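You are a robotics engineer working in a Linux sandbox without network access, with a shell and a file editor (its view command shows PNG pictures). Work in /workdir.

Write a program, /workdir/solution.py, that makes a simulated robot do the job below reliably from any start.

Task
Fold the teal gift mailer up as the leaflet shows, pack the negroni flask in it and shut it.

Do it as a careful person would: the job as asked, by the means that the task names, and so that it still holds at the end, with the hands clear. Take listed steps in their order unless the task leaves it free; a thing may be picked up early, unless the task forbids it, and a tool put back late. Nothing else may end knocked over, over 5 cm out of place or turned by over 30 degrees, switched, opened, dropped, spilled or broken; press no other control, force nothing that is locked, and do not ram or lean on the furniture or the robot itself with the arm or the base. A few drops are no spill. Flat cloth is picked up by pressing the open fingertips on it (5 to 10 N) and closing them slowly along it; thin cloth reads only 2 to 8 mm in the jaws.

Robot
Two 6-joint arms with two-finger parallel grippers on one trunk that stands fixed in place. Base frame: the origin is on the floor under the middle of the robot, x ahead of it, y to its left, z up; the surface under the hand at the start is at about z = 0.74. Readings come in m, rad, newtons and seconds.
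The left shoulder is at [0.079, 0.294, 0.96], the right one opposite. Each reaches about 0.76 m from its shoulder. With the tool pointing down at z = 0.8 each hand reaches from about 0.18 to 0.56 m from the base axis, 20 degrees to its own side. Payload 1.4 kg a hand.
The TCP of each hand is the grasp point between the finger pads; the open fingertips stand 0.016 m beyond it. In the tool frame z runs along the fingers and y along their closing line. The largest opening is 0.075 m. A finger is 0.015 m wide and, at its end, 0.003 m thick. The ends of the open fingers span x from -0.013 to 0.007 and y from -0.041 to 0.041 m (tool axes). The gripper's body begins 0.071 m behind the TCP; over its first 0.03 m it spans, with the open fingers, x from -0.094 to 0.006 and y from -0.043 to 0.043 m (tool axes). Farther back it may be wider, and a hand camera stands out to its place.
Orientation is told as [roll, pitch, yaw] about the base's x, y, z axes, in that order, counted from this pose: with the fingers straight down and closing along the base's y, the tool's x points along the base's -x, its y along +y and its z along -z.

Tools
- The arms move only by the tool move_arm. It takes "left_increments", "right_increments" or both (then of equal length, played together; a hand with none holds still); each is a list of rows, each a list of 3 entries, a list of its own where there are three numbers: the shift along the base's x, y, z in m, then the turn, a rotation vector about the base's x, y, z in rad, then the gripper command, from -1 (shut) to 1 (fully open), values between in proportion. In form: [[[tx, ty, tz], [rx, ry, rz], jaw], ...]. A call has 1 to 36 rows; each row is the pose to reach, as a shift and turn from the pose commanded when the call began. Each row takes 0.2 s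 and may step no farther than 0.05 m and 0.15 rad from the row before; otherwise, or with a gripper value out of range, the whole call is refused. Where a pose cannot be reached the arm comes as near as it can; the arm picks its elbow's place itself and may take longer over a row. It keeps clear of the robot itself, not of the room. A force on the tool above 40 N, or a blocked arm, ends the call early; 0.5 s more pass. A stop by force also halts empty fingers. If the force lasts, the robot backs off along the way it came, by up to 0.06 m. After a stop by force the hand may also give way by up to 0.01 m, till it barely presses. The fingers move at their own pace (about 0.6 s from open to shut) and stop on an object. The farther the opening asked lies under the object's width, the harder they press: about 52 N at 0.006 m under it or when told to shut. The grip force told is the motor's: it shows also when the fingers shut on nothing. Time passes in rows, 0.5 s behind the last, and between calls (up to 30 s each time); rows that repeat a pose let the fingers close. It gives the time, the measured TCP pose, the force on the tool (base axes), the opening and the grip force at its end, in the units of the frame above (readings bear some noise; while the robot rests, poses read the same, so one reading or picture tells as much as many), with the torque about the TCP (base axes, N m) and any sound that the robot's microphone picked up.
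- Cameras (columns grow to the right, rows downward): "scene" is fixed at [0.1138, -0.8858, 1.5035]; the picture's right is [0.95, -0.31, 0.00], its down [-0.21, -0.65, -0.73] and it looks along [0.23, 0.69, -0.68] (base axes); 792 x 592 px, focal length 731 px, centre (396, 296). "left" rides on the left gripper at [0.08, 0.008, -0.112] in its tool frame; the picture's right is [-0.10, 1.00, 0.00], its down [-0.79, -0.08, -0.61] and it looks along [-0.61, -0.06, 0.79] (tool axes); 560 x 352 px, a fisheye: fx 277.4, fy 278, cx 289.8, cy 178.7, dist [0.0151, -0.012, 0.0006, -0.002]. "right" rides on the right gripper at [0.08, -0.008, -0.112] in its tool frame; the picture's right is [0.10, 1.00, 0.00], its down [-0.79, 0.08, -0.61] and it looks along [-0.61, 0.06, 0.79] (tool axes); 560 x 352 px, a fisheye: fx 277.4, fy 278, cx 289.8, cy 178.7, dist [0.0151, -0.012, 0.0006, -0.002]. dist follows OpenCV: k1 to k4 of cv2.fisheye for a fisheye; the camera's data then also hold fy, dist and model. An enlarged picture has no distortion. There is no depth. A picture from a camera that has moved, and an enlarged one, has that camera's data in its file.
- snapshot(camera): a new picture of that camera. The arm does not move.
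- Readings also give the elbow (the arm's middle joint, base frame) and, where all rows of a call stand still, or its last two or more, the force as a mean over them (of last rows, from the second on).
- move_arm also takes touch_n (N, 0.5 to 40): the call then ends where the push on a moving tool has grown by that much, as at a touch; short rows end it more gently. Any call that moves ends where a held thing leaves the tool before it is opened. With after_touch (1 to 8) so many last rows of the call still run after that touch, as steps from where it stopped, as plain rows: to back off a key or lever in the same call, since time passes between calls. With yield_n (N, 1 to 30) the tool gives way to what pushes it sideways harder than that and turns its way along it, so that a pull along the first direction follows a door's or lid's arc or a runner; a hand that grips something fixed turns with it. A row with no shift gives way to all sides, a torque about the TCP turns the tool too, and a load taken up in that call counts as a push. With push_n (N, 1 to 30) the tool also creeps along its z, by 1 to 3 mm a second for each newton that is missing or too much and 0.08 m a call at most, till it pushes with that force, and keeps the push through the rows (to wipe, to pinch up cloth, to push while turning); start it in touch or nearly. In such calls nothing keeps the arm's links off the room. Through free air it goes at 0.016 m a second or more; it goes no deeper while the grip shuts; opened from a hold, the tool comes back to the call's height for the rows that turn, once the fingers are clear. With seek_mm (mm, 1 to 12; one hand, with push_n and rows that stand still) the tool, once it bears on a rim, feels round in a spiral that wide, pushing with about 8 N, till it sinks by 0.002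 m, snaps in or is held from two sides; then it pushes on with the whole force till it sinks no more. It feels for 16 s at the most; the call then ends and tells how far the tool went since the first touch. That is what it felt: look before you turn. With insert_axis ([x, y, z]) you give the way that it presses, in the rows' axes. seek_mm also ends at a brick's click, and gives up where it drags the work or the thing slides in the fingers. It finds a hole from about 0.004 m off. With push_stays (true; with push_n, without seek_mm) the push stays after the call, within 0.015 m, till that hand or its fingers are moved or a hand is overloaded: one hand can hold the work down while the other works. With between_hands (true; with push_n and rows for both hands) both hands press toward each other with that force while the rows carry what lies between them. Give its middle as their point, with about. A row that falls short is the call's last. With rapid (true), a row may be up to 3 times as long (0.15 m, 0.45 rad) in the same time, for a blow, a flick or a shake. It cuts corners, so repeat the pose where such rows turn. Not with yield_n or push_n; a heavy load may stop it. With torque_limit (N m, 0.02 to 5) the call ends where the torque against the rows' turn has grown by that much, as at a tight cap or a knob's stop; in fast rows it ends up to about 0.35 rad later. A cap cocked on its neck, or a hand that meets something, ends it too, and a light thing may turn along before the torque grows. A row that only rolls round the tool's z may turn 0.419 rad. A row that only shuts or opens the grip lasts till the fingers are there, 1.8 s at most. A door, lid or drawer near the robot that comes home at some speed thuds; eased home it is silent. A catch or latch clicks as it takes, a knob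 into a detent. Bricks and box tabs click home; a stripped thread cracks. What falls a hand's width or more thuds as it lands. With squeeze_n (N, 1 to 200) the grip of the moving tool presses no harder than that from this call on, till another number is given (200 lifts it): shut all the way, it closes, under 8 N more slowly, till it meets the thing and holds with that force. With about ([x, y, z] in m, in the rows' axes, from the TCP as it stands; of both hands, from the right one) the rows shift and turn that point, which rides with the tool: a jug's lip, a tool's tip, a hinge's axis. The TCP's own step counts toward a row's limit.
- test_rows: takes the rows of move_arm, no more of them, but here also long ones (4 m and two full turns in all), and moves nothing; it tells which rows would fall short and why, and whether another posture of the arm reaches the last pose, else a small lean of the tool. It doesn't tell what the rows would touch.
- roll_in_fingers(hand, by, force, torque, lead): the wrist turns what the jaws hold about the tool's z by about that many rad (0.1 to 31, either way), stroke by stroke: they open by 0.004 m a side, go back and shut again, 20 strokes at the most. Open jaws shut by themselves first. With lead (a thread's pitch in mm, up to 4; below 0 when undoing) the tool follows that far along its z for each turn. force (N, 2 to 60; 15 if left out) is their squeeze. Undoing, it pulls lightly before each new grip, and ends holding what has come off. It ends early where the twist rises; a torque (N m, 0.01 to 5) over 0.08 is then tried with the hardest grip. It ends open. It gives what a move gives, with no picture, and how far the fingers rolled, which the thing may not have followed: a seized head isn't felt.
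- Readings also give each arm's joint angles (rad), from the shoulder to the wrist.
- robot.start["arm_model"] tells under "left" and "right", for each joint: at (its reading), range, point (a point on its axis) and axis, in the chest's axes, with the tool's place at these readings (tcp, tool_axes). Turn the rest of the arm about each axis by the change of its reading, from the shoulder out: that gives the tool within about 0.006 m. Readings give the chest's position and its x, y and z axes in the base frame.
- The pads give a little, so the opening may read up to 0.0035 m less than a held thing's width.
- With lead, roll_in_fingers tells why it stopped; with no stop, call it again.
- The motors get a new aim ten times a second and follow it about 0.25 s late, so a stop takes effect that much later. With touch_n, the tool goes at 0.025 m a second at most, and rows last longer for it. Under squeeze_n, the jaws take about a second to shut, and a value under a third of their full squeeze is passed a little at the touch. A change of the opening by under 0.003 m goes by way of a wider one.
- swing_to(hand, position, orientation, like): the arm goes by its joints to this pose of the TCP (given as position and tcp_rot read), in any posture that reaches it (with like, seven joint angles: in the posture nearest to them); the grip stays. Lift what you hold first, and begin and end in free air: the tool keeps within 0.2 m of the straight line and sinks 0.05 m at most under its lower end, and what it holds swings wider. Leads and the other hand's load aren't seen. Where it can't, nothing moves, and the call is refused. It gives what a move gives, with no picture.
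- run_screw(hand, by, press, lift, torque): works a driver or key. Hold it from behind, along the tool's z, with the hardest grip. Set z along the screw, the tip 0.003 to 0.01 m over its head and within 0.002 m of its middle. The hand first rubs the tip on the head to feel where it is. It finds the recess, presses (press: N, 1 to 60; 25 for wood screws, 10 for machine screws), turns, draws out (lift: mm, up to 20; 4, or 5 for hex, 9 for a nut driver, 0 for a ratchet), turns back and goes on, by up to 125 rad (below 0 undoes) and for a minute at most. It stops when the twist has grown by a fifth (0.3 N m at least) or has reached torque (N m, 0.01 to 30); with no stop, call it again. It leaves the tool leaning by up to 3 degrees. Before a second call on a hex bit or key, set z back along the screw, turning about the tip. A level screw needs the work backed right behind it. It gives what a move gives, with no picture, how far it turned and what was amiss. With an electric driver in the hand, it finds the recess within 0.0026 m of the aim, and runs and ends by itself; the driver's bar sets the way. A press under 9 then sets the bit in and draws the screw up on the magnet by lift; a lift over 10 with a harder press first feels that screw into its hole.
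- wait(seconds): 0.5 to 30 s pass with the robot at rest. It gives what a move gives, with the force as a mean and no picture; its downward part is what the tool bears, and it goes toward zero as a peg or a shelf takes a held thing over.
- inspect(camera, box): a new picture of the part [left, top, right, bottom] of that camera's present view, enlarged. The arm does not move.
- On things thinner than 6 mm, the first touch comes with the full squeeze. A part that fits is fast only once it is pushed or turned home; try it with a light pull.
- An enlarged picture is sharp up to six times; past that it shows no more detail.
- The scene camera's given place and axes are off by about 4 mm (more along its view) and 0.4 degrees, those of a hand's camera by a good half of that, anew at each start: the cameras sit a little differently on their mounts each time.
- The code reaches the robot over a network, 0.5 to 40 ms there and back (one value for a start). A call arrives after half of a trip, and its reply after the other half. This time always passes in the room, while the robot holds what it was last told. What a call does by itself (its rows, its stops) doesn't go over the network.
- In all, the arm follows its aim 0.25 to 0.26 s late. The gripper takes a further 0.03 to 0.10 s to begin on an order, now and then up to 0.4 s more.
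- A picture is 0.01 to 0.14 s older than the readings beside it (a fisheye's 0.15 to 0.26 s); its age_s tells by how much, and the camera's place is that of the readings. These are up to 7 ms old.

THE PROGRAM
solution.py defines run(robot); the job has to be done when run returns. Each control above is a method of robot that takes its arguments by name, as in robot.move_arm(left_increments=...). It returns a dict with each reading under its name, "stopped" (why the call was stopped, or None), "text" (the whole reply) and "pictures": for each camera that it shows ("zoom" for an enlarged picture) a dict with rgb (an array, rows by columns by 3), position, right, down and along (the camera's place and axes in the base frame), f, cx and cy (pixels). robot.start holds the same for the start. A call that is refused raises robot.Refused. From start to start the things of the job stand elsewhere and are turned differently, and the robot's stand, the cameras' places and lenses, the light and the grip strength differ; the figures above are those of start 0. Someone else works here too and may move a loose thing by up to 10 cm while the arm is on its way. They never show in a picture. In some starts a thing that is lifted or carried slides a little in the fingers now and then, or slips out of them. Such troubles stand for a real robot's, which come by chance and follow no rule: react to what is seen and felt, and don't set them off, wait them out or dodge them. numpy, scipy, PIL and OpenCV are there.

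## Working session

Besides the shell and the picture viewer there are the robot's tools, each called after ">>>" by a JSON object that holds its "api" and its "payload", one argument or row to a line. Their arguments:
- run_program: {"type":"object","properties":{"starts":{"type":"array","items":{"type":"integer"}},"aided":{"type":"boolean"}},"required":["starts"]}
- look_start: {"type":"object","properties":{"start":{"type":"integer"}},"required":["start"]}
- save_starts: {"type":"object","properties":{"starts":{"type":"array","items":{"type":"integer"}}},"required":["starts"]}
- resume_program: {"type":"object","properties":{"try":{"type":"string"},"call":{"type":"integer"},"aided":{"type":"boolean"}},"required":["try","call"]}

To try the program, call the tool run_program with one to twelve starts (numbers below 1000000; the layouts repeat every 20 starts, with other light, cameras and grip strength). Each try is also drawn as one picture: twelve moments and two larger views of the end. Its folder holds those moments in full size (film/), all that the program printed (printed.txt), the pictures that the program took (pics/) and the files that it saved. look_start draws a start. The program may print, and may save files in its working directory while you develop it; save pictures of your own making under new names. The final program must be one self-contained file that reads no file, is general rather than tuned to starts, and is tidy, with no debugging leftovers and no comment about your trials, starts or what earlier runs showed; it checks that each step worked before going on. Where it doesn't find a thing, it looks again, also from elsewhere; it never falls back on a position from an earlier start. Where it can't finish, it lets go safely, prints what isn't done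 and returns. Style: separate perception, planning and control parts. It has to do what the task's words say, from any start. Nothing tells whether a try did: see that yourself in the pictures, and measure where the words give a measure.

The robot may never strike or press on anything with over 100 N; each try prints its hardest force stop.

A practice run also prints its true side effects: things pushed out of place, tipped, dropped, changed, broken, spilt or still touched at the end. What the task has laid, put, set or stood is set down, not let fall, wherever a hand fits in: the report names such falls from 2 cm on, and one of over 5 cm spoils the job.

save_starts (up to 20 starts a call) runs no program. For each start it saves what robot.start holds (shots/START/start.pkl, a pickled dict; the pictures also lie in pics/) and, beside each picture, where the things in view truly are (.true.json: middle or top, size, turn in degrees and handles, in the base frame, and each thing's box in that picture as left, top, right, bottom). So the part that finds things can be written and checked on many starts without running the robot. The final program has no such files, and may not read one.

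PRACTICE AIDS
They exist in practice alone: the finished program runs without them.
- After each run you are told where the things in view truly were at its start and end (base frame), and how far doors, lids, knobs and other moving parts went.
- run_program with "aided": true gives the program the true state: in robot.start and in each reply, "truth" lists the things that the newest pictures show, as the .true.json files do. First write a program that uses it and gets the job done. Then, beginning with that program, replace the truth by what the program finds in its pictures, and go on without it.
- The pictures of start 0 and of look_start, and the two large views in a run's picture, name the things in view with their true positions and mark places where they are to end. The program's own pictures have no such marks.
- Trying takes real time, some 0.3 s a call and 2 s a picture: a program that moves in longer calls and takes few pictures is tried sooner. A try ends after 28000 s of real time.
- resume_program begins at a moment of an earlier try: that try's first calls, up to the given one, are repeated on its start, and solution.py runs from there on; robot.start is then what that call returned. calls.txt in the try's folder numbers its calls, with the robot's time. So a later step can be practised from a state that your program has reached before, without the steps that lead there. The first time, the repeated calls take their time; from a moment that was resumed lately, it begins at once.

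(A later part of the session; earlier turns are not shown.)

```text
truly, at the end (base frame, m): teal gift mailer middle [0.383, 0.051, 0.742], turned -95.0 degrees; negroni flask middle [0.566, 0.336, 0.753], turned 91.0 degrees; teal gift mailer inside top [0.387, 0.051, 0.743], turned -95.0 degrees; teal gift mailer right front ear middle [0.311, -0.056, 0.766], turned to -1.3 degrees (shut 90.0, open 0.0); teal gift mailer left front ear middle [0.34, 0.168, 0.769], turned to 18.8 degrees (shut 90.0, open 0.0); teal gift mailer right wall top middle [0.369, -0.1, 0.742], turned to 0.8 degrees (shut 90.0, open 0.0); teal gift mailer right inner wall middle [0.366, -0.13, 0.743], turned to 0.9 degrees (shut 90.0, open 0.0); teal gift mailer right outer wall middle [0.372, -0.069, 0.742], turned to 0.2 degrees (shut 90.0, open 0.0); teal gift mailer left outer wall middle [0.395, 0.172, 0.742], turned to -0.6 degrees (shut 90.0, open 0.0); teal gift mailer front wall middle [0.322, 0.057, 0.768], turned to 73.5 degrees (shut 90.0, open 0.0); teal gift mailer left wall top middle [0.398, 0.203, 0.742], turned to 1.2 degrees (shut 90.0, open 0.0); teal gift mailer left inner wall middle [0.4, 0.233, 0.742], turned to 1.0 degrees (shut 90.0, open 0.0); teal gift mailer right back ear middle [0.452, -0.069, 0.742], turned to 1.1 degrees (shut 90.0, open 0.0); teal gift mailer left back ear middle [0.474, 0.157, 0.742], turned to 0.8 degrees (shut 90.0, open 0.0); teal gift mailer back wall middle [0.464, 0.044, 0.742], turned to 0.0 degrees (shut 90.0, open 0.0); teal gift mailer right lid wing middle [0.535, -0.066, 0.742], turned to 1.1 degrees (shut 90.0, open 0.0)
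truly, parts that move: teal gift mailer right front ear turns from 90 (shut) to 0 (open) degrees: -0 at the start, -2.1 to 0.1 on the way, -1.3 at the end; teal gift mailer left inner wall turns from 90 (shut) to 0 (open) degrees: 0 at the start, 0 to 3.3 on the way, 1 at the end; teal gift mailer right outer wall turns from 90 (shut) to 0 (open) degrees: -0 at the start, -0 to 2.3 on the way, 0.2 at the end; teal gift mailer left wall top turns from 90 (shut) to 0 (open) degrees: 0 at the start, -0.7 to 3.9 on the way, 1.2 at the end; teal gift mailer right wall top turns from 90 (shut) to 0 (open) degrees: 0 at the start, 0 to 1.3 on the way, 0.8 at the end; teal gift mailer left outer wall turns from 90 (shut) to 0 (open) degrees: -0 at the start, -9.6 to 0.2 on the way, -0.6 at the end; teal gift mailer right inner wall turns from 90 (shut) to 0 (open) degrees: 0 at the start, 0 to 1.4 on the way, 0.9 at the end; teal gift mailer front wall turns from 90 (shut) to 0 (open) degrees: 0 at the start, 0 to 128.6 on the way, 73.5 at the end

start 25: the program ran to its end; ended at 942 s after 578 calls; force stops 0; side effects: none; picture: runs/086_start25/film.png
truly, at the start (base frame, m): teal gift mailer middle [0.244, 0.042, 0.741], turned -101.0 degrees; negroni flask middle [0.391, 0.204, 0.753], turned 153.0 degrees; teal gift mailer inside top [0.248, 0.041, 0.743], turned -101.0 degrees; teal gift mailer right back ear middle [0.302, -0.085, 0.741], turned to 0.0 degrees (shut 90.0, open 0.0); teal gift mailer right outer wall middle [0.221, -0.077, 0.741], turned to -0.0 degrees (shut 90.0, open 0.0); teal gift mailer right wall top middle [0.216, -0.107, 0.741], turned to 0.0 degrees (shut 90.0, open 0.0); teal gift mailer back wall middle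 [0.324, 0.026, 0.741], turned to -0.0 degrees (shut 90.0, open 0.0); teal gift mailer right inner wall middle [0.21, -0.137, 0.741], turned to 0.0 degrees (shut 90.0, open 0.0); teal gift mailer right lid wing middle [0.384, -0.089, 0.741], turned to 0.0 degrees (shut 90.0, open 0.0); teal gift mailer right front ear middle [0.144, -0.055, 0.741], turned to -0.0 degrees (shut 90.0, open 0.0); teal gift mailer left inner wall middle [0.278, 0.221, 0.741], turned to 0.0 degrees (shut 90.0, open 0.0); teal gift mailer lid middle [0.403, 0.012, 0.741], turned to -0.0 degrees (shut 90.0, open 0.0); teal gift mailer front wall middle [0.164, 0.057, 0.741], turned to -0.0 degrees (shut 90.0, open 0.0); teal gift mailer left wall top middle [0.272, 0.191, 0.741], turned to 0.0 degrees (shut 90.0, open 0.0); teal gift mailer left outer wall middle [0.267, 0.161, 0.741], turned to 0.0 degrees (shut 90.0, open 0.0); teal gift mailer left back ear middle [0.344, 0.138, 0.741], turned to -0.0 degrees (shut 90.0, open 0.0)
truly, at the end (base frame, m): teal gift mailer middle [0.388, 0.071, 0.741], turned -88.0 degrees; negroni flask middle [0.396, 0.076, 0.756], turned 180.0 degrees; teal gift mailer inside top [0.392, 0.071, 0.743], turned -88.0 degrees; teal gift mailer right lid wing middle [0.44, -0.011, 0.852], turned to 86.4 degrees (shut 90.0, open 0.0); teal gift mailer left lid wing middle [0.433, 0.156, 0.852], turned to 87.2 degrees (shut 90.0, open 0.0); teal gift mailer left wall top middle [0.384, 0.161, 0.797], turned to 78.7 degrees (shut 90.0, open 0.0); teal gift mailer right wall top middle [0.391, -0.019, 0.797], turned to 86.9 degrees (shut 90.0, open 0.0); teal gift mailer left front ear middle [0.351, 0.16, 0.77], turned to 89.4 degrees (shut 90.0, open 0.0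); teal gift mailer right front ear middle [0.358, -0.021, 0.77], turned to 89.4 degrees (shut 90.0, open 0.0); teal gift mailer tuck flap middle [0.442, 0.073, 0.909], turned to 76.3 degrees (shut 90.0, open 0.0); teal gift mailer right outer wall middle [0.391, -0.023, 0.769], turned to 89.4 degrees (shut 90.0, open 0.0); teal gift mailer left outer wall middle [0.384, 0.164, 0.769], turned to 89.5 degrees (shut 90.0, open 0.0); teal gift mailer left inner wall middle [0.384, 0.157, 0.771], turned to 100.4 degrees (shut 90.0, open 0.0); teal gift mailer right inner wall middle [0.391, -0.016, 0.77], turned to 92.4 degrees (shut 90.0, open 0.0); teal gift mailer front wall middle [0.331, 0.069, 0.768], turned to 83.9 degrees (shut 90.0, open 0.0); teal gift mailer lid middle [0.456, 0.073, 0.848], turned to -3.0 degrees (shut 90.0, open 0.0)
truly, parts that move: teal gift mailer right back ear turns from 90 (shut) to 0 (open) degrees: 0 at the start, -3.5 to 146.6 on the way, 89.4 at the end; teal gift mailer right outer wall turns from 90 (shut) to 0 (open) degrees: -0 at the start, -0 to 90.5 on the way, 89.4 at the end; teal gift mailer right wall top turns from 90 (shut) to 0 (open) degrees: 0 at the start, 0 to 98.4 on the way, 86.9 at the end; teal gift mailer back wall turns from 90 (shut) to 0 (open) degrees: -0 at the start, -0 to 137 on the way, 83.8 at the end; teal gift mailer right inner wall turns from 90 (shut) to 0 (open) degrees: 0 at the start, 0 to 110.6 on the way, 92.4 at the end; teal gift mailer right lid wing turns from 90 (shut) to 0 (open) degrees: 0 at the start, -0.6 to 149.9 on the way, 86.4 at the end; teal gift mailer right front ear turns from 90 (shut) to 0 (open) degrees: -0 at the start, -13.6 to 136 on the way, 89.4 at the end; teal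 gift mailer left inner wall turns from 90 (shut) to 0 (open) degrees: 0 at the start, 0 to 121.5 on the way, 100.4 at the end

start 26: the program ran to its end; ended at 263 s after 171 calls; force stops 0; side effects: none; picture: runs/086_start26/film.png
truly, at the start (base frame, m): teal gift mailer middle [0.323, -0.154, 0.741], turned -92.0 degrees; negroni flask middle [0.421, 0.186, 0.753], turned -140.0 degrees; teal gift mailer inside top [0.327, -0.154, 0.743], turned -92.0 degrees; teal gift mailer left inner wall middle [0.328, 0.028, 0.741], turned to 0.0 degrees (shut 90.0, open 0.0); teal gift mailer left wall top middle [0.327, -0.002, 0.741], turned to 0.0 degrees (shut 90.0, open 0.0); teal gift mailer left outer wall middle [0.327, -0.033, 0.741], turned to -0.0 degrees (shut 90.0, open 0.0); teal gift mailer right outer wall middle [0.32, -0.275, 0.741], turned to -0.0 degrees (shut 90.0, open 0.0); teal gift mailer left front ear middle [0.246, -0.038, 0.741], turned to -0.0 degrees (shut 90.0, open 0.0); teal gift mailer left back ear middle [0.406, -0.043, 0.741], turned to 0.0 degrees (shut 90.0, open 0.0); teal gift mailer right wall top middle [0.319, -0.306, 0.741], turned to 0.0 degrees (shut 90.0, open 0.0); teal gift mailer right back ear middle [0.4, -0.27, 0.741], turned to 0.0 degrees (shut 90.0, open 0.0); teal gift mailer right front ear middle [0.24, -0.265, 0.741], turned to -0.0 degrees (shut 90.0, open 0.0); teal gift mailer right inner wall middle [0.318, -0.336, 0.741], turned to 0.0 degrees (shut 90.0, open 0.0); teal gift mailer back wall middle [0.405, -0.156, 0.741], turned to -0.0 degrees (shut 90.0, open 0.0); teal gift mailer front wall middle [0.242, -0.152, 0.741], turned to 0.0 degrees (shut 90.0, open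 0.0); teal gift mailer right lid wing middle [0.483, -0.26, 0.741], turned to 0.0 degrees (shut 90.0, open 0.0)
truly, at the end (base frame, m): teal gift mailer middle [0.395, 0.064, 0.742], turned -98.0 degrees; negroni flask middle [0.538, 0.368, 0.753], turned -120.0 degrees; teal gift mailer inside top [0.399, 0.063, 0.744], turned -98.0 degrees; teal gift mailer left front ear middle [0.355, 0.183, 0.77], turned to 16.4 degrees (shut 90.0, open 0.0); teal gift mailer right front ear middle [0.316, -0.04, 0.766], turned to -1.3 degrees (shut 90.0, open 0.0); teal gift mailer right wall top middle [0.373, -0.086, 0.742], turned to 0.8 degrees (shut 90.0, open 0.0); teal gift mailer right outer wall middle [0.378, -0.056, 0.742], turned to 0.2 degrees (shut 90.0, open 0.0); teal gift mailer right inner wall middle [0.369, -0.116, 0.742], turned to 0.9 degrees (shut 90.0, open 0.0); teal gift mailer left outer wall middle [0.412, 0.184, 0.742], turned to -1.6 degrees (shut 90.0, open 0.0); teal gift mailer left wall top middle [0.417, 0.214, 0.742], turned to 1.1 degrees (shut 90.0, open 0.0); teal gift mailer left inner wall middle [0.421, 0.244, 0.742], turned to 1.0 degrees (shut 90.0, open 0.0); teal gift mailer front wall middle [0.333, 0.073, 0.768], turned to 71.1 degrees (shut 90.0, open 0.0); teal gift mailer right back ear middle [0.458, -0.06, 0.742], turned to 1.2 degrees (shut 90.0, open 0.0); teal gift mailer left back ear middle [0.49, 0.165, 0.743], turned to 1.1 degrees (shut 90.0, open 0.0); teal gift mailer back wall middle [0.476, 0.052, 0.742], turned to -0.0 degrees (shut 90.0, open 0.0); teal gift mailer right lid wing middle [0.541, -0.06, 0.742], turned to 1.2 degrees (shut 90.0, open 0.0)
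truly, parts that move: teal gift mailer left inner wall turns from 90 (shut) to 0 (open) degrees: 0 at the start, 0 to 5.6 on the way, 1 at the end; teal gift mailer left wall top turns from 90 (shut) to 0 (open) degrees: 0 at the start, -0.4 to 9.2 on the way, 1.1 at the end; teal gift mailer left outer wall turns from 90 (shut) to 0 (open) degrees: -0 at the start, -19 to -0 on the way, -1.6 at the end; teal gift mailer right outer wall turns from 90 (shut) to 0 (open) degrees: -0 at the start, -0 to 3.5 on the way, 0.2 at the end; teal gift mailer left front ear turns from 90 (shut) to 0 (open) degrees: -0 at the start, -0 to 49.4 on the way, 16.4 at the end; teal gift mailer left back ear turns from 90 (shut) to 0 (open) degrees: 0 at the start, 0 to 1.1 on the way, 1.1 at the end; teal gift mailer right wall top turns from 90 (shut) to 0 (open) degrees: 0 at the start, 0 to 2 on the way, 0.8 at the end; teal gift mailer right back ear turns from 90 (shut) to 0 (open) degrees: 0 at the start, 0 to 3.3 on the way, 1.2 at the end

start 27: the program ran to its end; ended at 675 s after 434 calls; force stops 0; side effects: none; picture: runs/086_start27/film.png
truly, at the start (base frame, m): teal gift mailer middle [0.293, 0.015, 0.741], turned -43.0 degrees; negroni flask middle [0.306, 0.305, 0.753], turned -49.0 degrees; teal gift mailer inside top [0.296, 0.018, 0.743], turned -43.0 degrees; teal gift mailer front wall middle [0.238, -0.045, 0.741], turned to 0.0 degrees (shut 90.0, open 0.0); teal gift mailer right front ear middle [0.322, -0.121, 0.741], turned to -0.0 degrees (shut 90.0, open 0.0); teal gift mailer right outer wall middle [0.382, -0.067, 0.741], turned to -0.0 degrees (shut 90.0, open 0.0); teal gift mailer right wall top middle [0.405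, -0.088, 0.741], turned to 0.0 degrees (shut 90.0, open 0.0); teal gift mailer back wall middle [0.349, 0.075, 0.741], turned to -0.0 degrees (shut 90.0, open 0.0); teal gift mailer left front ear middle [0.155, 0.033, 0.741], turned to -0.0 degrees (shut 90.0, open 0.0); teal gift mailer left outer wall middle [0.204, 0.097, 0.741], turned to -0.0 degrees (shut 90.0, open 0.0); teal gift mailer right back ear middle [0.431, -0.003, 0.741], turned to 0.0 degrees (shut 90.0, open 0.0); teal gift mailer right inner wall middle [0.427, -0.109, 0.741], turned to 0.0 degrees (shut 90.0, open 0.0); teal gift mailer left lid wing middle [0.328, 0.203, 0.741], turned to 0.0 degrees (shut 90.0, open 0.0); teal gift mailer left wall top middle [0.181, 0.118, 0.741], turned to -0.0 degrees (shut 90.0, open 0.0); teal gift mailer left back ear middle [0.264, 0.151, 0.741], turned to 0.0 degrees (shut 90.0, open 0.0); teal gift mailer lid middle [0.403, 0.133, 0.741], turned to -0.0 degrees (shut 90.0, open 0.0)
truly, at the end (base frame, m): teal gift mailer middle [0.387, 0.064, 0.741], turned -90.0 degrees; negroni flask middle [0.43, 0.491, 0.753], turned -91.0 degrees; teal gift mailer inside top [0.391, 0.064, 0.743], turned -90.0 degrees; teal gift mailer left wall top middle [0.387, 0.154, 0.797], turned to 80.9 degrees (shut 90.0, open 0.0); teal gift mailer right wall top middle [0.386, -0.026, 0.797], turned to 80.6 degrees (shut 90.0, open 0.0); teal gift mailer left lid wing middle [0.444, 0.165, 0.85], turned to 6.2 degrees (shut 90.0, open 0.0); teal gift mailer left outer wall middle [0.387, 0.157, 0.769], turned to 89.6 degrees (shut 90.0, open 0.0); teal gift mailer left inner wall middle [0.387, 0.15, 0.771], turned to 98.3 degrees (shut 90.0, open 0.0); teal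 gift mailer right lid wing middle [0.445, -0.038, 0.85], turned to 0.9 degrees (shut 90.0, open 0.0); teal gift mailer right outer wall middle [0.386, -0.03, 0.769], turned to 89.6 degrees (shut 90.0, open 0.0); teal gift mailer right inner wall middle [0.386, -0.023, 0.771], turned to 98.6 degrees (shut 90.0, open 0.0); teal gift mailer left back ear middle [0.417, 0.154, 0.768], turned to 89.5 degrees (shut 90.0, open 0.0); teal gift mailer front wall middle [0.332, 0.064, 0.769], turned to 89.4 degrees (shut 90.0, open 0.0); teal gift mailer lid middle [0.446, 0.064, 0.849], turned to -5.7 degrees (shut 90.0, open 0.0); teal gift mailer tuck flap middle [0.453, 0.064, 0.925], turned to 0.7 degrees (shut 90.0, open 0.0); teal gift mailer back wall middle [0.441, 0.064, 0.769], turned to 90.0 degrees (shut 90.0, open 0.0)
truly, parts that move: teal gift mailer front wall turns from 90 (shut) to 0 (open) degrees: 0 at the start, 0 to 141.4 on the way, 89.4 at the end; teal gift mailer right front ear turns from 90 (shut) to 0 (open) degrees: -0 at the start, -13.8 to 141.6 on the way, 89.5 at the end; teal gift mailer right outer wall turns from 90 (shut) to 0 (open) degrees: -0 at the start, -0 to 90.4 on the way, 89.6 at the end; teal gift mailer right wall top turns from 90 (shut) to 0 (open) degrees: 0 at the start, 0 to 98.8 on the way, 80.6 at the end; teal gift mailer back wall turns from 90 (shut) to 0 (open) degrees: -0 at the start, -0.1 to 137.1 on the way, 90 at the end; teal gift mailer left front ear turns from 90 (shut) to 0 (open) degrees: -0 at the start, -16.6 to 137.5 on the way, 89.5 at the end; teal gift mailer left outer wall turns from 90 (shut) to 0 (open) degrees: -0 at the start, -14.1 to 90.5 on the way, 89.6 at the end; teal gift mailer right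 back ear turns from 90 (shut) to 0 (open) degrees: 0 at the start, -3.9 to 145.1 on the way, 89.5 at the end

start 28: the program ran to its end; ended at 58 s after 49 calls; force stops 0; side effects: none; picture: runs/086_start28/film.png
truly, at the start (base frame, m): teal gift mailer middle [0.255, -0.125, 0.741], turned -122.0 degrees; negroni flask middle [0.279, 0.32, 0.753], turned 46.0 degrees; teal gift mailer inside top [0.258, -0.127, 0.743], turned -122.0 degrees; teal gift mailer left inner wall middle [0.35, 0.031, 0.741], turned to 0.0 degrees (shut 90.0, open 0.0); teal gift mailer left wall top middle [0.334, 0.005, 0.741], turned to 0.0 degrees (shut 90.0, open 0.0); teal gift mailer left front ear middle [0.246, 0.014, 0.741], turned to -0.0 degrees (shut 90.0, open 0.0); teal gift mailer back wall middle [0.324, -0.167, 0.741], turned to -0.0 degrees (shut 90.0, open 0.0); teal gift mailer left outer wall middle [0.318, -0.021, 0.741], turned to -0.0 degrees (shut 90.0, open 0.0); teal gift mailer right back ear middle [0.264, -0.263, 0.741], turned to 0.0 degrees (shut 90.0, open 0.0); teal gift mailer right outer wall middle [0.191, -0.228, 0.741], turned to -0.0 degrees (shut 90.0, open 0.0); teal gift mailer lid middle [0.392, -0.209, 0.741], turned to -0.0 degrees (shut 90.0, open 0.0); teal gift mailer front wall middle [0.186, -0.082, 0.741], turned to 0.0 degrees (shut 90.0, open 0.0); teal gift mailer left back ear middle [0.382, -0.07, 0.741], turned to 0.0 degrees (shut 90.0, open 0.0); teal gift mailer right wall top middle [0.175, -0.254, 0.741], turned to 0.0 degrees (shut 90.0, open 0.0); teal gift mailer right lid wing middle [0.34, -0.296, 0.741], turned to 0.0 degrees (shut 90.0, open 0.0); teal gift mailer right front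 ear middle [0.127, -0.179, 0.741], turned to -0.0 degrees (shut 90.0, open 0.0)
truly, at the end (base frame, m): teal gift mailer middle [0.327, 0.034, 0.742], turned -103.0 degrees; negroni flask middle [0.298, 0.437, 0.753], turned 90.0 degrees; teal gift mailer inside top [0.331, 0.033, 0.743], turned -103.0 degrees; teal gift mailer right wall top middle [0.294, -0.115, 0.741], turned to 0.0 degrees (shut 90.0, open 0.0); teal gift mailer right inner wall middle [0.288, -0.144, 0.742], turned to 0.0 degrees (shut 90.0, open 0.0); teal gift mailer right outer wall middle [0.301, -0.085, 0.742], turned to -0.0 degrees (shut 90.0, open 0.0); teal gift mailer right front ear middle [0.224, -0.06, 0.742], turned to 0.2 degrees (shut 90.0, open 0.0); teal gift mailer left front ear middle [0.274, 0.162, 0.742], turned to 0.2 degrees (shut 90.0, open 0.0); teal gift mailer left wall top middle [0.361, 0.182, 0.742], turned to -0.3 degrees (shut 90.0, open 0.0); teal gift mailer left outer wall middle [0.354, 0.152, 0.742], turned to -0.0 degrees (shut 90.0, open 0.0); teal gift mailer left inner wall middle [0.367, 0.211, 0.742], turned to 0.3 degrees (shut 90.0, open 0.0); teal gift mailer right back ear middle [0.381, -0.095, 0.742], turned to 0.4 degrees (shut 90.0, open 0.0); teal gift mailer front wall middle [0.248, 0.051, 0.742], turned to 0.3 degrees (shut 90.0, open 0.0); teal gift mailer left back ear middle [0.43, 0.127, 0.742], turned to 0.3 degrees (shut 90.0, open 0.0); teal gift mailer back wall middle [0.407, 0.016, 0.742], turned to -0.0 degrees (shut 90.0, open 0.0); teal gift mailer right lid wing middle [0.464, -0.101, 0.742], turned to 0.3 degrees (shut 90.0, open 0.0)
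truly, parts that move: teal gift mailer left inner wall turns from 90 (shut) to 0 (open) degrees: 0 at the start, 0 to 0.6 on the way, 0.3 at the end; teal gift mailer left wall top turns from 90 (shut) to 0 (open) degrees: 0 at the start, -0.5 to 1.1 on the way, -0.3 at the end; teal gift mailer left front ear turns from 90 (shut) to 0 (open) degrees: -0 at the start, -0 to 0.2 on the way, 0.2 at the end; teal gift mailer back wall turns from 90 (shut) to 0 (open) degrees: -0 at the start, -0 to -0 on the way, -0 at the end; teal gift mailer left outer wall turns from 90 (shut) to 0 (open) degrees: -0 at the start, -0.1 to -0 on the way, -0 at the end; teal gift mailer right back ear turns from 90 (shut) to 0 (open) degrees: 0 at the start, 0 to 0.4 on the way, 0.4 at the end; teal gift mailer right outer wall turns from 90 (shut) to 0 (open) degrees: -0 at the start, -0 to 0.1 on the way, -0 at the end; teal gift mailer lid turns from 90 (shut) to 0 (open) degrees: -0 at the start, -0 to 0.1 on the way, 0 at the end

start 32: the program ran to its end; ended at 306 s after 198 calls; force stops 1, the hardest at 40 N; side effects: none; picture: runs/086_start32/film.png
truly, at the start (base frame, m): teal gift mailer middle [0.323, -0.146, 0.741], turned -82.0 degrees; negroni flask middle [0.437, 0.091, 0.753], turned 61.0 degrees; teal gift mailer inside top [0.327, -0.146, 0.743], turned -82.0 degrees; teal gift mailer right outer wall middle [0.34, -0.266, 0.741], turned to -0.0 degrees (shut 90.0, open 0.0); teal gift mailer right wall top middle [0.344, -0.297, 0.741], turned to 0.0 degrees (shut 90.0, open 0.0); teal gift mailer right inner wall middle [0.349, -0.327, 0.741], turned to 0.0 degrees (shut 90.0, open 0.0); teal gift mailer right back ear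 middle [0.418, -0.248, 0.741], turned to 0.0 degrees (shut 90.0, open 0.0); teal gift mailer right front ear middle [0.26, -0.27, 0.741], turned to -0.0 degrees (shut 90.0, open 0.0); teal gift mailer back wall middle [0.404, -0.135, 0.741], turned to -0.0 degrees (shut 90.0, open 0.0); teal gift mailer right lid wing middle [0.498, -0.225, 0.741], turned to 0.0 degrees (shut 90.0, open 0.0); teal gift mailer front wall middle [0.243, -0.158, 0.741], turned to -0.0 degrees (shut 90.0, open 0.0); door lever middle [0.039, 0.522, 1.021], turned to -0.0 degrees (shut 0.0, open 40.0); teal gift mailer lid middle [0.483, -0.124, 0.741], turned to -0.0 degrees (shut 90.0, open 0.0); teal gift mailer left outer wall middle [0.306, -0.027, 0.741], turned to -0.0 degrees (shut 90.0, open 0.0); teal gift mailer left back ear middle [0.387, -0.023, 0.741], turned to 0.0 degrees (shut 90.0, open 0.0); teal gift mailer left front ear middle [0.228, -0.045, 0.741], turned to -0.0 degrees (shut 90.0, open 0.0)
truly, at the end (base frame, m): teal gift mailer middle [0.379, 0.046, 0.742], turned -98.0 degrees; negroni flask middle [0.465, 0.41, 0.753], turned 89.0 degrees; teal gift mailer inside top [0.383, 0.046, 0.743], turned -98.0 degrees; teal gift mailer right front ear middle [0.303, -0.058, 0.766], turned to -1.3 degrees (shut 90.0, open 0.0); teal gift mailer left front ear middle [0.341, 0.164, 0.769], turned to 19.9 degrees (shut 90.0, open 0.0); teal gift mailer right wall top middle [0.359, -0.104, 0.742], turned to 0.8 degrees (shut 90.0, open 0.0); teal gift mailer right inner wall middle [0.355, -0.134, 0.742], turned to 0.9 degrees (shut 90.0, open 0.0); teal gift mailer right outer wall middle [0.363, -0.074, 0.742], turned to 0.0 degrees (shut 90.0, open 0.0); teal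 gift mailer left outer wall middle [0.395, 0.166, 0.742], turned to -0.2 degrees (shut 90.0, open 0.0); teal gift mailer front wall middle [0.318, 0.054, 0.768], turned to 73.5 degrees (shut 90.0, open 0.0); teal gift mailer left wall top middle [0.399, 0.197, 0.742], turned to 1.1 degrees (shut 90.0, open 0.0); teal gift mailer left inner wall middle [0.403, 0.227, 0.743], turned to 1.0 degrees (shut 90.0, open 0.0); teal gift mailer right back ear middle [0.444, -0.077, 0.742], turned to 1.0 degrees (shut 90.0, open 0.0); teal gift mailer left back ear middle [0.474, 0.148, 0.742], turned to 0.8 degrees (shut 90.0, open 0.0); teal gift mailer back wall middle [0.46, 0.036, 0.742], turned to 0.0 degrees (shut 90.0, open 0.0); teal gift mailer right lid wing middle [0.527, -0.076, 0.742], turned to 1.2 degrees (shut 90.0, open 0.0)
truly, parts that move: teal gift mailer right outer wall turns from 90 (shut) to 0 (open) degrees: -0 at the start, -0 to 3.3 on the way, 0 at the end; teal gift mailer right wall top turns from 90 (shut) to 0 (open) degrees: 0 at the start, 0 to 1.5 on the way, 0.8 at the end; teal gift mailer right inner wall turns from 90 (shut) to 0 (open) degrees: 0 at the start, 0 to 1.3 on the way, 0.9 at the end; teal gift mailer right back ear turns from 90 (shut) to 0 (open) degrees: 0 at the start, 0 to 3 on the way, 1 at the end; teal gift mailer right front ear turns from 90 (shut) to 0 (open) degrees: -0 at the start, -3.6 to 0.1 on the way, -1.3 at the end; teal gift mailer back wall turns from 90 (shut) to 0 (open) degrees: -0 at the start, -0.1 to 1.5 on the way, 0 at the end; teal gift mailer right lid wing turns from 90 (shut) to 0 (open) degrees: 0 at the start, 0 to 1.3 on the way, 1.2 at the end; teal gift mailer front wall turns from 90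 (shut) to 0 (open) degrees: -0 at the start, -0 to 129.6 on the way, 73.5 at the end

start 34: the program ran to its end; ended at 265 s after 173 calls; force stops 1, the hardest at 40 N; side effects: none; picture: runs/086_start34/film.png
truly, at the start (base frame, m): teal gift mailer middle [0.266, -0.096, 0.741], turned -104.0 degrees; negroni flask middle [0.283, 0.202, 0.753], turned 9.0 degrees; teal gift mailer inside top [0.27, -0.097, 0.743], turned -104.0 degrees; teal gift mailer left inner wall middle [0.311, 0.081, 0.741], turned to 0.0 degrees (shut 90.0, open 0.0); teal gift mailer left wall top middle [0.304, 0.051, 0.741], turned to 0.0 degrees (shut 90.0, open 0.0); teal gift mailer left outer wall middle [0.296, 0.021, 0.741], turned to -0.0 degrees (shut 90.0, open 0.0); teal gift mailer left front ear middle [0.216, 0.034, 0.741], turned to -0.0 degrees (shut 90.0, open 0.0); teal gift mailer left back ear middle [0.372, -0.006, 0.741], turned to 0.0 degrees (shut 90.0, open 0.0); teal gift mailer back wall middle [0.345, -0.116, 0.741], turned to -0.0 degrees (shut 90.0, open 0.0); teal gift mailer right back ear middle [0.315, -0.226, 0.741], turned to 0.0 degrees (shut 90.0, open 0.0); teal gift mailer right outer wall middle [0.235, -0.213, 0.741], turned to -0.0 degrees (shut 90.0, open 0.0); teal gift mailer left lid wing middle [0.448, -0.038, 0.741], turned to 0.0 degrees (shut 90.0, open 0.0); teal gift mailer right wall top middle [0.228, -0.243, 0.741], turned to 0.0 degrees (shut 90.0, open 0.0); teal gift mailer lid middle [0.422, -0.136, 0.741], turned to -0.0 degrees (shut 90.0, open 0.0); teal gift mailer right lid wing middle [0.397, -0.235, 0.741], turned to 0.0 degrees (shut 90.0, open 0.0); teal gift mailer front wall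 middle [0.187, -0.075, 0.741], turned to 0.0 degrees (shut 90.0, open 0.0)
truly, at the end (base frame, m): teal gift mailer middle [0.377, 0.057, 0.742], turned -97.0 degrees; negroni flask middle [0.279, 0.445, 0.753], turned 90.0 degrees; teal gift mailer inside top [0.381, 0.057, 0.743], turned -97.0 degrees; teal gift mailer left front ear middle [0.336, 0.175, 0.769], turned to 19.2 degrees (shut 90.0, open 0.0); teal gift mailer right front ear middle [0.302, -0.048, 0.766], turned to -1.3 degrees (shut 90.0, open 0.0); teal gift mailer right wall top middle [0.36, -0.093, 0.742], turned to 0.7 degrees (shut 90.0, open 0.0); teal gift mailer right inner wall middle [0.357, -0.124, 0.742], turned to 0.8 degrees (shut 90.0, open 0.0); teal gift mailer right outer wall middle [0.364, -0.063, 0.742], turned to 0.2 degrees (shut 90.0, open 0.0); teal gift mailer left outer wall middle [0.391, 0.178, 0.742], turned to -0.9 degrees (shut 90.0, open 0.0); teal gift mailer left wall top middle [0.395, 0.208, 0.742], turned to 1.1 degrees (shut 90.0, open 0.0); teal gift mailer front wall middle [0.315, 0.064, 0.768], turned to 71.6 degrees (shut 90.0, open 0.0); teal gift mailer left inner wall middle [0.398, 0.238, 0.742], turned to 0.9 degrees (shut 90.0, open 0.0); teal gift mailer right back ear middle [0.444, -0.065, 0.742], turned to 1.1 degrees (shut 90.0, open 0.0); teal gift mailer left back ear middle [0.47, 0.161, 0.743], turned to 0.8 degrees (shut 90.0, open 0.0); teal gift mailer back wall middle [0.459, 0.048, 0.742], turned to 0.0 degrees (shut 90.0, open 0.0); teal gift mailer right lid wing middle [0.527, -0.062, 0.742], turned to 1.1 degrees (shut 90.0, open 0.0)
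truly, parts that move: teal gift mailer left inner wall turns from 90 (shut) to 0 (open) degrees: 0 at the start, -0.4 to 5.6 on the way, 0.9 at the end; teal gift mailer left wall top turns from 90 (shut) to 0 (open) degrees: 0 at the start, -0.3 to 9.1 on the way, 1.1 at the end; teal gift mailer left outer wall turns from 90 (shut) to 0 (open) degrees: -0 at the start, -17.3 to 0.3 on the way, -0.9 at the end; teal gift mailer left front ear turns from 90 (shut) to 0 (open) degrees: -0 at the start, -0 to 49 on the way, 19.2 at the end; teal gift mailer left back ear turns from 90 (shut) to 0 (open) degrees: 0 at the start, 0 to 0.8 on the way, 0.8 at the end; teal gift mailer back wall turns from 90 (shut) to 0 (open) degrees: -0 at the start, -0.4 to 0.8 on the way, 0 at the end; teal gift mailer right back ear turns from 90 (shut) to 0 (open) degrees: 0 at the start, 0 to 3.6 on the way, 1.1 at the end; teal gift mailer right outer wall turns from 90 (shut) to 0 (open) degrees: -0 at the start, -0 to 3.7 on the way, 0.2 at the end

start 36: the program ran to its end; ended at 281 s after 183 calls; force stops 0; side effects: none; picture: runs/086_start36/film.png
truly, at the start (base frame, m): teal gift mailer middle [0.397, -0.118, 0.741], turned -82.0 degrees; negroni flask middle [0.596, 0.141, 0.753], turned 75.0 degrees; teal gift mailer inside top [0.401, -0.117, 0.743], turned -82.0 degrees; teal gift mailer right front ear middle [0.332, -0.241, 0.741], turned to -0.0 degrees (shut 90.0, open 0.0); teal gift mailer right outer wall middle [0.413, -0.238, 0.741], turned to -0.0 degrees (shut 90.0, open 0.0); teal gift mailer left inner wall middle [0.372, 0.063, 0.741], turned to 0.0 degrees (shut 90.0, open 0.0); teal gift mailer front wall middle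 [0.316, -0.129, 0.741], turned to 0.0 degrees (shut 90.0, open 0.0); teal gift mailer right wall top middle [0.417, -0.268, 0.741], turned to 0.0 degrees (shut 90.0, open 0.0); teal gift mailer left wall top middle [0.376, 0.033, 0.741], turned to 0.0 degrees (shut 90.0, open 0.0); teal gift mailer right inner wall middle [0.421, -0.298, 0.741], turned to 0.0 degrees (shut 90.0, open 0.0); teal gift mailer left outer wall middle [0.381, 0.002, 0.741], turned to -0.0 degrees (shut 90.0, open 0.0); teal gift mailer right back ear middle [0.491, -0.22, 0.741], turned to 0.0 degrees (shut 90.0, open 0.0); teal gift mailer left front ear middle [0.302, -0.016, 0.741], turned to -0.0 degrees (shut 90.0, open 0.0); teal gift mailer back wall middle [0.478, -0.107, 0.741], turned to -0.0 degrees (shut 90.0, open 0.0); teal gift mailer left back ear middle [0.461, 0.005, 0.741], turned to 0.0 degrees (shut 90.0, open 0.0); teal gift mailer right lid wing middle [0.571, -0.197, 0.741], turned to 0.0 degrees (shut 90.0, open 0.0)
truly, at the end (base frame, m): teal gift mailer middle [0.381, 0.046, 0.742], turned -96.0 degrees; negroni flask middle [0.464, 0.406, 0.753], turned 91.0 degrees; teal gift mailer inside top [0.385, 0.045, 0.743], turned -96.0 degrees; teal gift mailer left front ear middle [0.34, 0.163, 0.769], turned to 20.1 degrees (shut 90.0, open 0.0); teal gift mailer right front ear middle [0.308, -0.061, 0.766], turned to -1.3 degrees (shut 90.0, open 0.0); teal gift mailer right wall top middle [0.365, -0.105, 0.742], turned to 0.7 degrees (shut 90.0, open 0.0); teal gift mailer right inner wall middle [0.362, -0.135, 0.742], turned to 0.9 degrees (shut 90.0, open 0.0); teal gift mailer right outer wall middle [0.368, -0.075, 0.742], turned to 0.2 degrees (shut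 90.0, open 0.0); teal gift mailer left outer wall middle [0.394, 0.166, 0.742], turned to -0.7 degrees (shut 90.0, open 0.0); teal gift mailer left wall top middle [0.397, 0.197, 0.742], turned to 1.0 degrees (shut 90.0, open 0.0); teal gift mailer front wall middle [0.32, 0.052, 0.768], turned to 73.5 degrees (shut 90.0, open 0.0); teal gift mailer left inner wall middle [0.401, 0.227, 0.742], turned to 1.0 degrees (shut 90.0, open 0.0); teal gift mailer right back ear middle [0.449, -0.076, 0.742], turned to 1.0 degrees (shut 90.0, open 0.0); teal gift mailer left back ear middle [0.473, 0.15, 0.742], turned to 0.8 degrees (shut 90.0, open 0.0); teal gift mailer back wall middle [0.462, 0.037, 0.742], turned to 0.0 degrees (shut 90.0, open 0.0); teal gift mailer right lid wing middle [0.532, -0.073, 0.742], turned to 1.2 degrees (shut 90.0, open 0.0)
truly, parts that move: teal gift mailer right front ear turns from 90 (shut) to 0 (open) degrees: -0 at the start, -3.7 to 0.1 on the way, -1.3 at the end; teal gift mailer right outer wall turns from 90 (shut) to 0 (open) degrees: -0 at the start, -0 to 3.3 on the way, 0.2 at the end; teal gift mailer left inner wall turns from 90 (shut) to 0 (open) degrees: 0 at the start, 0 to 4.7 on the way, 1 at the end; teal gift mailer front wall turns from 90 (shut) to 0 (open) degrees: 0 at the start, 0 to 128.8 on the way, 73.5 at the end; teal gift mailer right wall top turns from 90 (shut) to 0 (open) degrees: 0 at the start, 0 to 1.5 on the way, 0.7 at the end; teal gift mailer left wall top turns from 90 (shut) to 0 (open) degrees: 0 at the start, -0.2 to 7.6 on the way, 1 at the end; teal gift mailer right inner wall turns from 90 (shut) to 0 (open) degrees: 0 at the start, 0 to 1.3 on the way, 0.9 at the end; teal gift mailer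 left outer wall turns from 90 (shut) to 0 (open) degrees: -0 at the start, -15.9 to 0.1 on the way, -0.7 at the end

start 38: the program ran to its end; ended at 285 s after 166 calls; force stops 0; side effects: none; picture: runs/086_start38/film.png
truly, at the start (base frame, m): teal gift mailer middle [0.426, -0.072, 0.741], turned -131.0 degrees; negroni flask middle [0.61, 0.149, 0.753], turned -22.0 degrees; teal gift mailer inside top [0.429, -0.075, 0.743], turned -131.0 degrees; teal gift mailer left front ear middle [0.44, 0.066, 0.741], turned to -0.0 degrees (shut 90.0, open 0.0); teal gift mailer front wall middle [0.365, -0.019, 0.741], turned to 0.0 degrees (shut 90.0, open 0.0); teal gift mailer right wall top middle [0.327, -0.187, 0.741], turned to 0.0 degrees (shut 90.0, open 0.0); teal gift mailer right inner wall middle [0.307, -0.21, 0.741], turned to 0.0 degrees (shut 90.0, open 0.0); teal gift mailer right front ear middle [0.291, -0.106, 0.741], turned to -0.0 degrees (shut 90.0, open 0.0); teal gift mailer right outer wall middle [0.347, -0.164, 0.741], turned to -0.0 degrees (shut 90.0, open 0.0); teal gift mailer right back ear middle [0.413, -0.211, 0.741], turned to 0.0 degrees (shut 90.0, open 0.0); teal gift mailer left outer wall middle [0.505, 0.019, 0.741], turned to -0.0 degrees (shut 90.0, open 0.0); teal gift mailer left wall top middle [0.525, 0.043, 0.741], turned to 0.0 degrees (shut 90.0, open 0.0); teal gift mailer left inner wall middle [0.545, 0.066, 0.741], turned to 0.0 degrees (shut 90.0, open 0.0); teal gift mailer back wall middle [0.488, -0.126, 0.741], turned to -0.0 degrees (shut 90.0, open 0.0); teal gift mailer right lid wing middle [0.483, -0.255, 0.741], turned to 0.0 degrees (shut 90.0, open 0.0); teal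 gift mailer left back ear middle [0.561, -0.039, 0.741], turned to 0.0 degrees (shut 90.0, open 0.0)
truly, at the end (base frame, m): teal gift mailer middle [0.408, -0.055, 0.742], turned -97.0 degrees; negroni flask middle [0.575, 0.206, 0.753], turned 90.0 degrees; teal gift mailer inside top [0.412, -0.055, 0.743], turned -97.0 degrees; teal gift mailer left front ear middle [0.367, 0.064, 0.769], turned to 17.4 degrees (shut 90.0, open 0.0); teal gift mailer right front ear middle [0.331, -0.159, 0.766], turned to -1.3 degrees (shut 90.0, open 0.0); teal gift mailer right wall top middle [0.388, -0.205, 0.742], turned to 0.7 degrees (shut 90.0, open 0.0); teal gift mailer right inner wall middle [0.385, -0.235, 0.742], turned to 0.8 degrees (shut 90.0, open 0.0); teal gift mailer right outer wall middle [0.392, -0.175, 0.742], turned to 0.2 degrees (shut 90.0, open 0.0); teal gift mailer left outer wall middle [0.423, 0.065, 0.742], turned to -0.6 degrees (shut 90.0, open 0.0); teal gift mailer left wall top middle [0.427, 0.096, 0.742], turned to 1.1 degrees (shut 90.0, open 0.0); teal gift mailer front wall middle [0.346, -0.047, 0.768], turned to 71.9 degrees (shut 90.0, open 0.0); teal gift mailer left inner wall middle [0.431, 0.126, 0.742], turned to 1.0 degrees (shut 90.0, open 0.0); teal gift mailer right back ear middle [0.473, -0.177, 0.742], turned to 1.3 degrees (shut 90.0, open 0.0); teal gift mailer left back ear middle [0.502, 0.048, 0.742], turned to 1.0 degrees (shut 90.0, open 0.0); teal gift mailer back wall middle [0.489, -0.065, 0.742], turned to 0.0 degrees (shut 90.0, open 0.0); teal gift mailer right lid wing middle [0.556, -0.176, 0.742], turned to 1.2 degrees (shut 90.0, open 0.0)
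truly, parts that move: teal gift mailer left front ear turns from 90 (shut) to 0 (open) degrees: -0 at the start, -0 to 49.6 on the way, 17.4 at the end; teal gift mailer front wall turns from 90 (shut) to 0 (open) degrees: 0 at the start, 0 to 127.5 on the way, 71.9 at the end; teal gift mailer right wall top turns from 90 (shut) to 0 (open) degrees: 0 at the start, 0 to 1.3 on the way, 0.7 at the end; teal gift mailer right inner wall turns from 90 (shut) to 0 (open) degrees: 0 at the start, 0 to 1.3 on the way, 0.8 at the end; teal gift mailer right front ear turns from 90 (shut) to 0 (open) degrees: -0 at the start, -4.5 to 0.2 on the way, -1.3 at the end; teal gift mailer right outer wall turns from 90 (shut) to 0 (open) degrees: -0 at the start, -0 to 3.7 on the way, 0.2 at the end; teal gift mailer right back ear turns from 90 (shut) to 0 (open) degrees: 0 at the start, 0 to 3.6 on the way, 1.3 at the end; teal gift mailer left outer wall turns from 90 (shut) to 0 (open) degrees: -0 at the start, -18 to -0 on the way, -0.6 at the end

start 39: the program ran to its end; ended at 839 s after 530 calls; force stops 2, the hardest at 40 N; side effects: none; picture: runs/086_start39/film.png
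truly, at the start (base frame, m): teal gift mailer middle [0.297, -0.099, 0.741], turned -123.0 degrees; negroni flask middle [0.605, 0.027, 0.753], turned 45.0 degrees; teal gift mailer inside top [0.301, -0.102, 0.743], turned -123.0 degrees; teal gift mailer right back ear middle [0.303, -0.238, 0.741], turned to 0.0 degrees (shut 90.0, open 0.0); teal gift mailer back wall middle [0.366, -0.144, 0.741], turned to -0.0 degrees (shut 90.0, open 0.0); teal gift mailer right lid wing middle [0.379, -0.273, 0.741], turned to 0.0 degrees (shut 90.0, open 0.0); teal gift mailer lid middle [0.433, -0.187, 0.741], turned to -0.0 degrees (shut 90.0, open 0.0); teal gift mailer right outer wall middle [0.232, -0.201, 0.741], turned to -0.0 degrees (shut 90.0, open 0.0); teal gift mailer right wall top middle [0.215, -0.227, 0.741], turned to 0.0 degrees (shut 90.0, open 0.0); teal gift mailer right inner wall middle [0.199, -0.253, 0.741], turned to 0.0 degrees (shut 90.0, open 0.0); teal gift mailer tuck flap middle [0.497, -0.228, 0.741], turned to -0.0 degrees (shut 90.0, open 0.0); teal gift mailer right front ear middle [0.169, -0.152, 0.741], turned to -0.0 degrees (shut 90.0, open 0.0); door lever middle [0.503, 0.589, 1.021], turned to -0.0 degrees (shut 0.0, open 40.0); teal gift mailer left back ear middle [0.426, -0.047, 0.741], turned to 0.0 degrees (shut 90.0, open 0.0); teal gift mailer front wall middle [0.229, -0.056, 0.741], turned to 0.0 degrees (shut 90.0, open 0.0); teal gift mailer left lid wing middle [0.489, -0.101, 0.741], turned to 0.0 degrees (shut 90.0, open 0.0)
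truly, at the end (base frame, m): teal gift mailer middle [0.397, 0.043, 0.741], turned -85.0 degrees; negroni flask middle [0.405, 0.038, 0.756], turned 6.0 degrees; teal gift mailer inside top [0.401, 0.043, 0.743], turned -85.0 degrees; teal gift mailer right lid wing middle [0.45, -0.036, 0.851], turned to 85.9 degrees (shut 90.0, open 0.0); teal gift mailer left lid wing middle [0.435, 0.13, 0.851], turned to 86.7 degrees (shut 90.0, open 0.0); teal gift mailer right wall top middle [0.405, -0.047, 0.796], turned to 92.5 degrees (shut 90.0, open 0.0); teal gift mailer left wall top middle [0.389, 0.133, 0.797], turned to 86.5 degrees (shut 90.0, open 0.0); teal gift mailer right front ear middle [0.373, -0.05, 0.77], turned to 89.4 degrees (shut 90.0, open 0.0); teal gift mailer left front ear middle [0.356, 0.129, 0.77], turned to 89.4 degrees (shut 90.0, open 0.0); teal gift mailer tuck flap middle [0.446, 0.047, 0.911], turned to 70.6 degrees (shut 90.0, open 0.0); teal gift mailer right outer wall middle [0.406, -0.05, 0.769], turned to 89.4 degrees (shut 90.0, open 0.0); teal gift mailer right inner wall middle [0.405, -0.043, 0.769], turned to 86.8 degrees (shut 90.0, open 0.0); teal gift mailer left outer wall middle [0.389, 0.136, 0.769], turned to 89.4 degrees (shut 90.0, open 0.0); teal gift mailer left inner wall middle [0.389, 0.129, 0.77], turned to 92.7 degrees (shut 90.0, open 0.0); teal gift mailer lid middle [0.462, 0.049, 0.848], turned to -1.3 degrees (shut 90.0, open 0.0); teal gift mailer front wall middle [0.341, 0.037, 0.769], turned to 84.8 degrees (shut 90.0, open 0.0)
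truly, parts that move: teal gift mailer right back ear turns from 90 (shut) to 0 (open) degrees: 0 at the start, -2.5 to 146.1 on the way, 89.4 at the end; teal gift mailer back wall turns from 90 (shut) to 0 (open) degrees: -0 at the start, -0.5 to 136.8 on the way, 84.8 at the end; teal gift mailer right lid wing turns from 90 (shut) to 0 (open) degrees: 0 at the start, 0 to 149.3 on the way, 85.9 at the end; teal gift mailer lid turns from 90 (shut) to 0 (open) degrees: -0 at the start, -10.8 to 2.6 on the way, -1.3 at the end; teal gift mailer right outer wall turns from 90 (shut) to 0 (open) degrees: -0 at the start, -0 to 90.6 on the way, 89.4 at the end; teal gift mailer right wall top turns from 90 (shut) to 0 (open) degrees: 0 at the start, 0 to 98.7 on the way, 92.5 at the end; teal gift mailer right inner wall turns from 90 (shut) to 0 (open) degrees: 0 at the start, 0 to 113.5 on the way, 86.8 at the end; teal gift mailer tuck flap turns from 90 (shut) to 0 (open) degrees: -0 at the start, -3.9 to 123.1 on the way, 70.6 at the end
```

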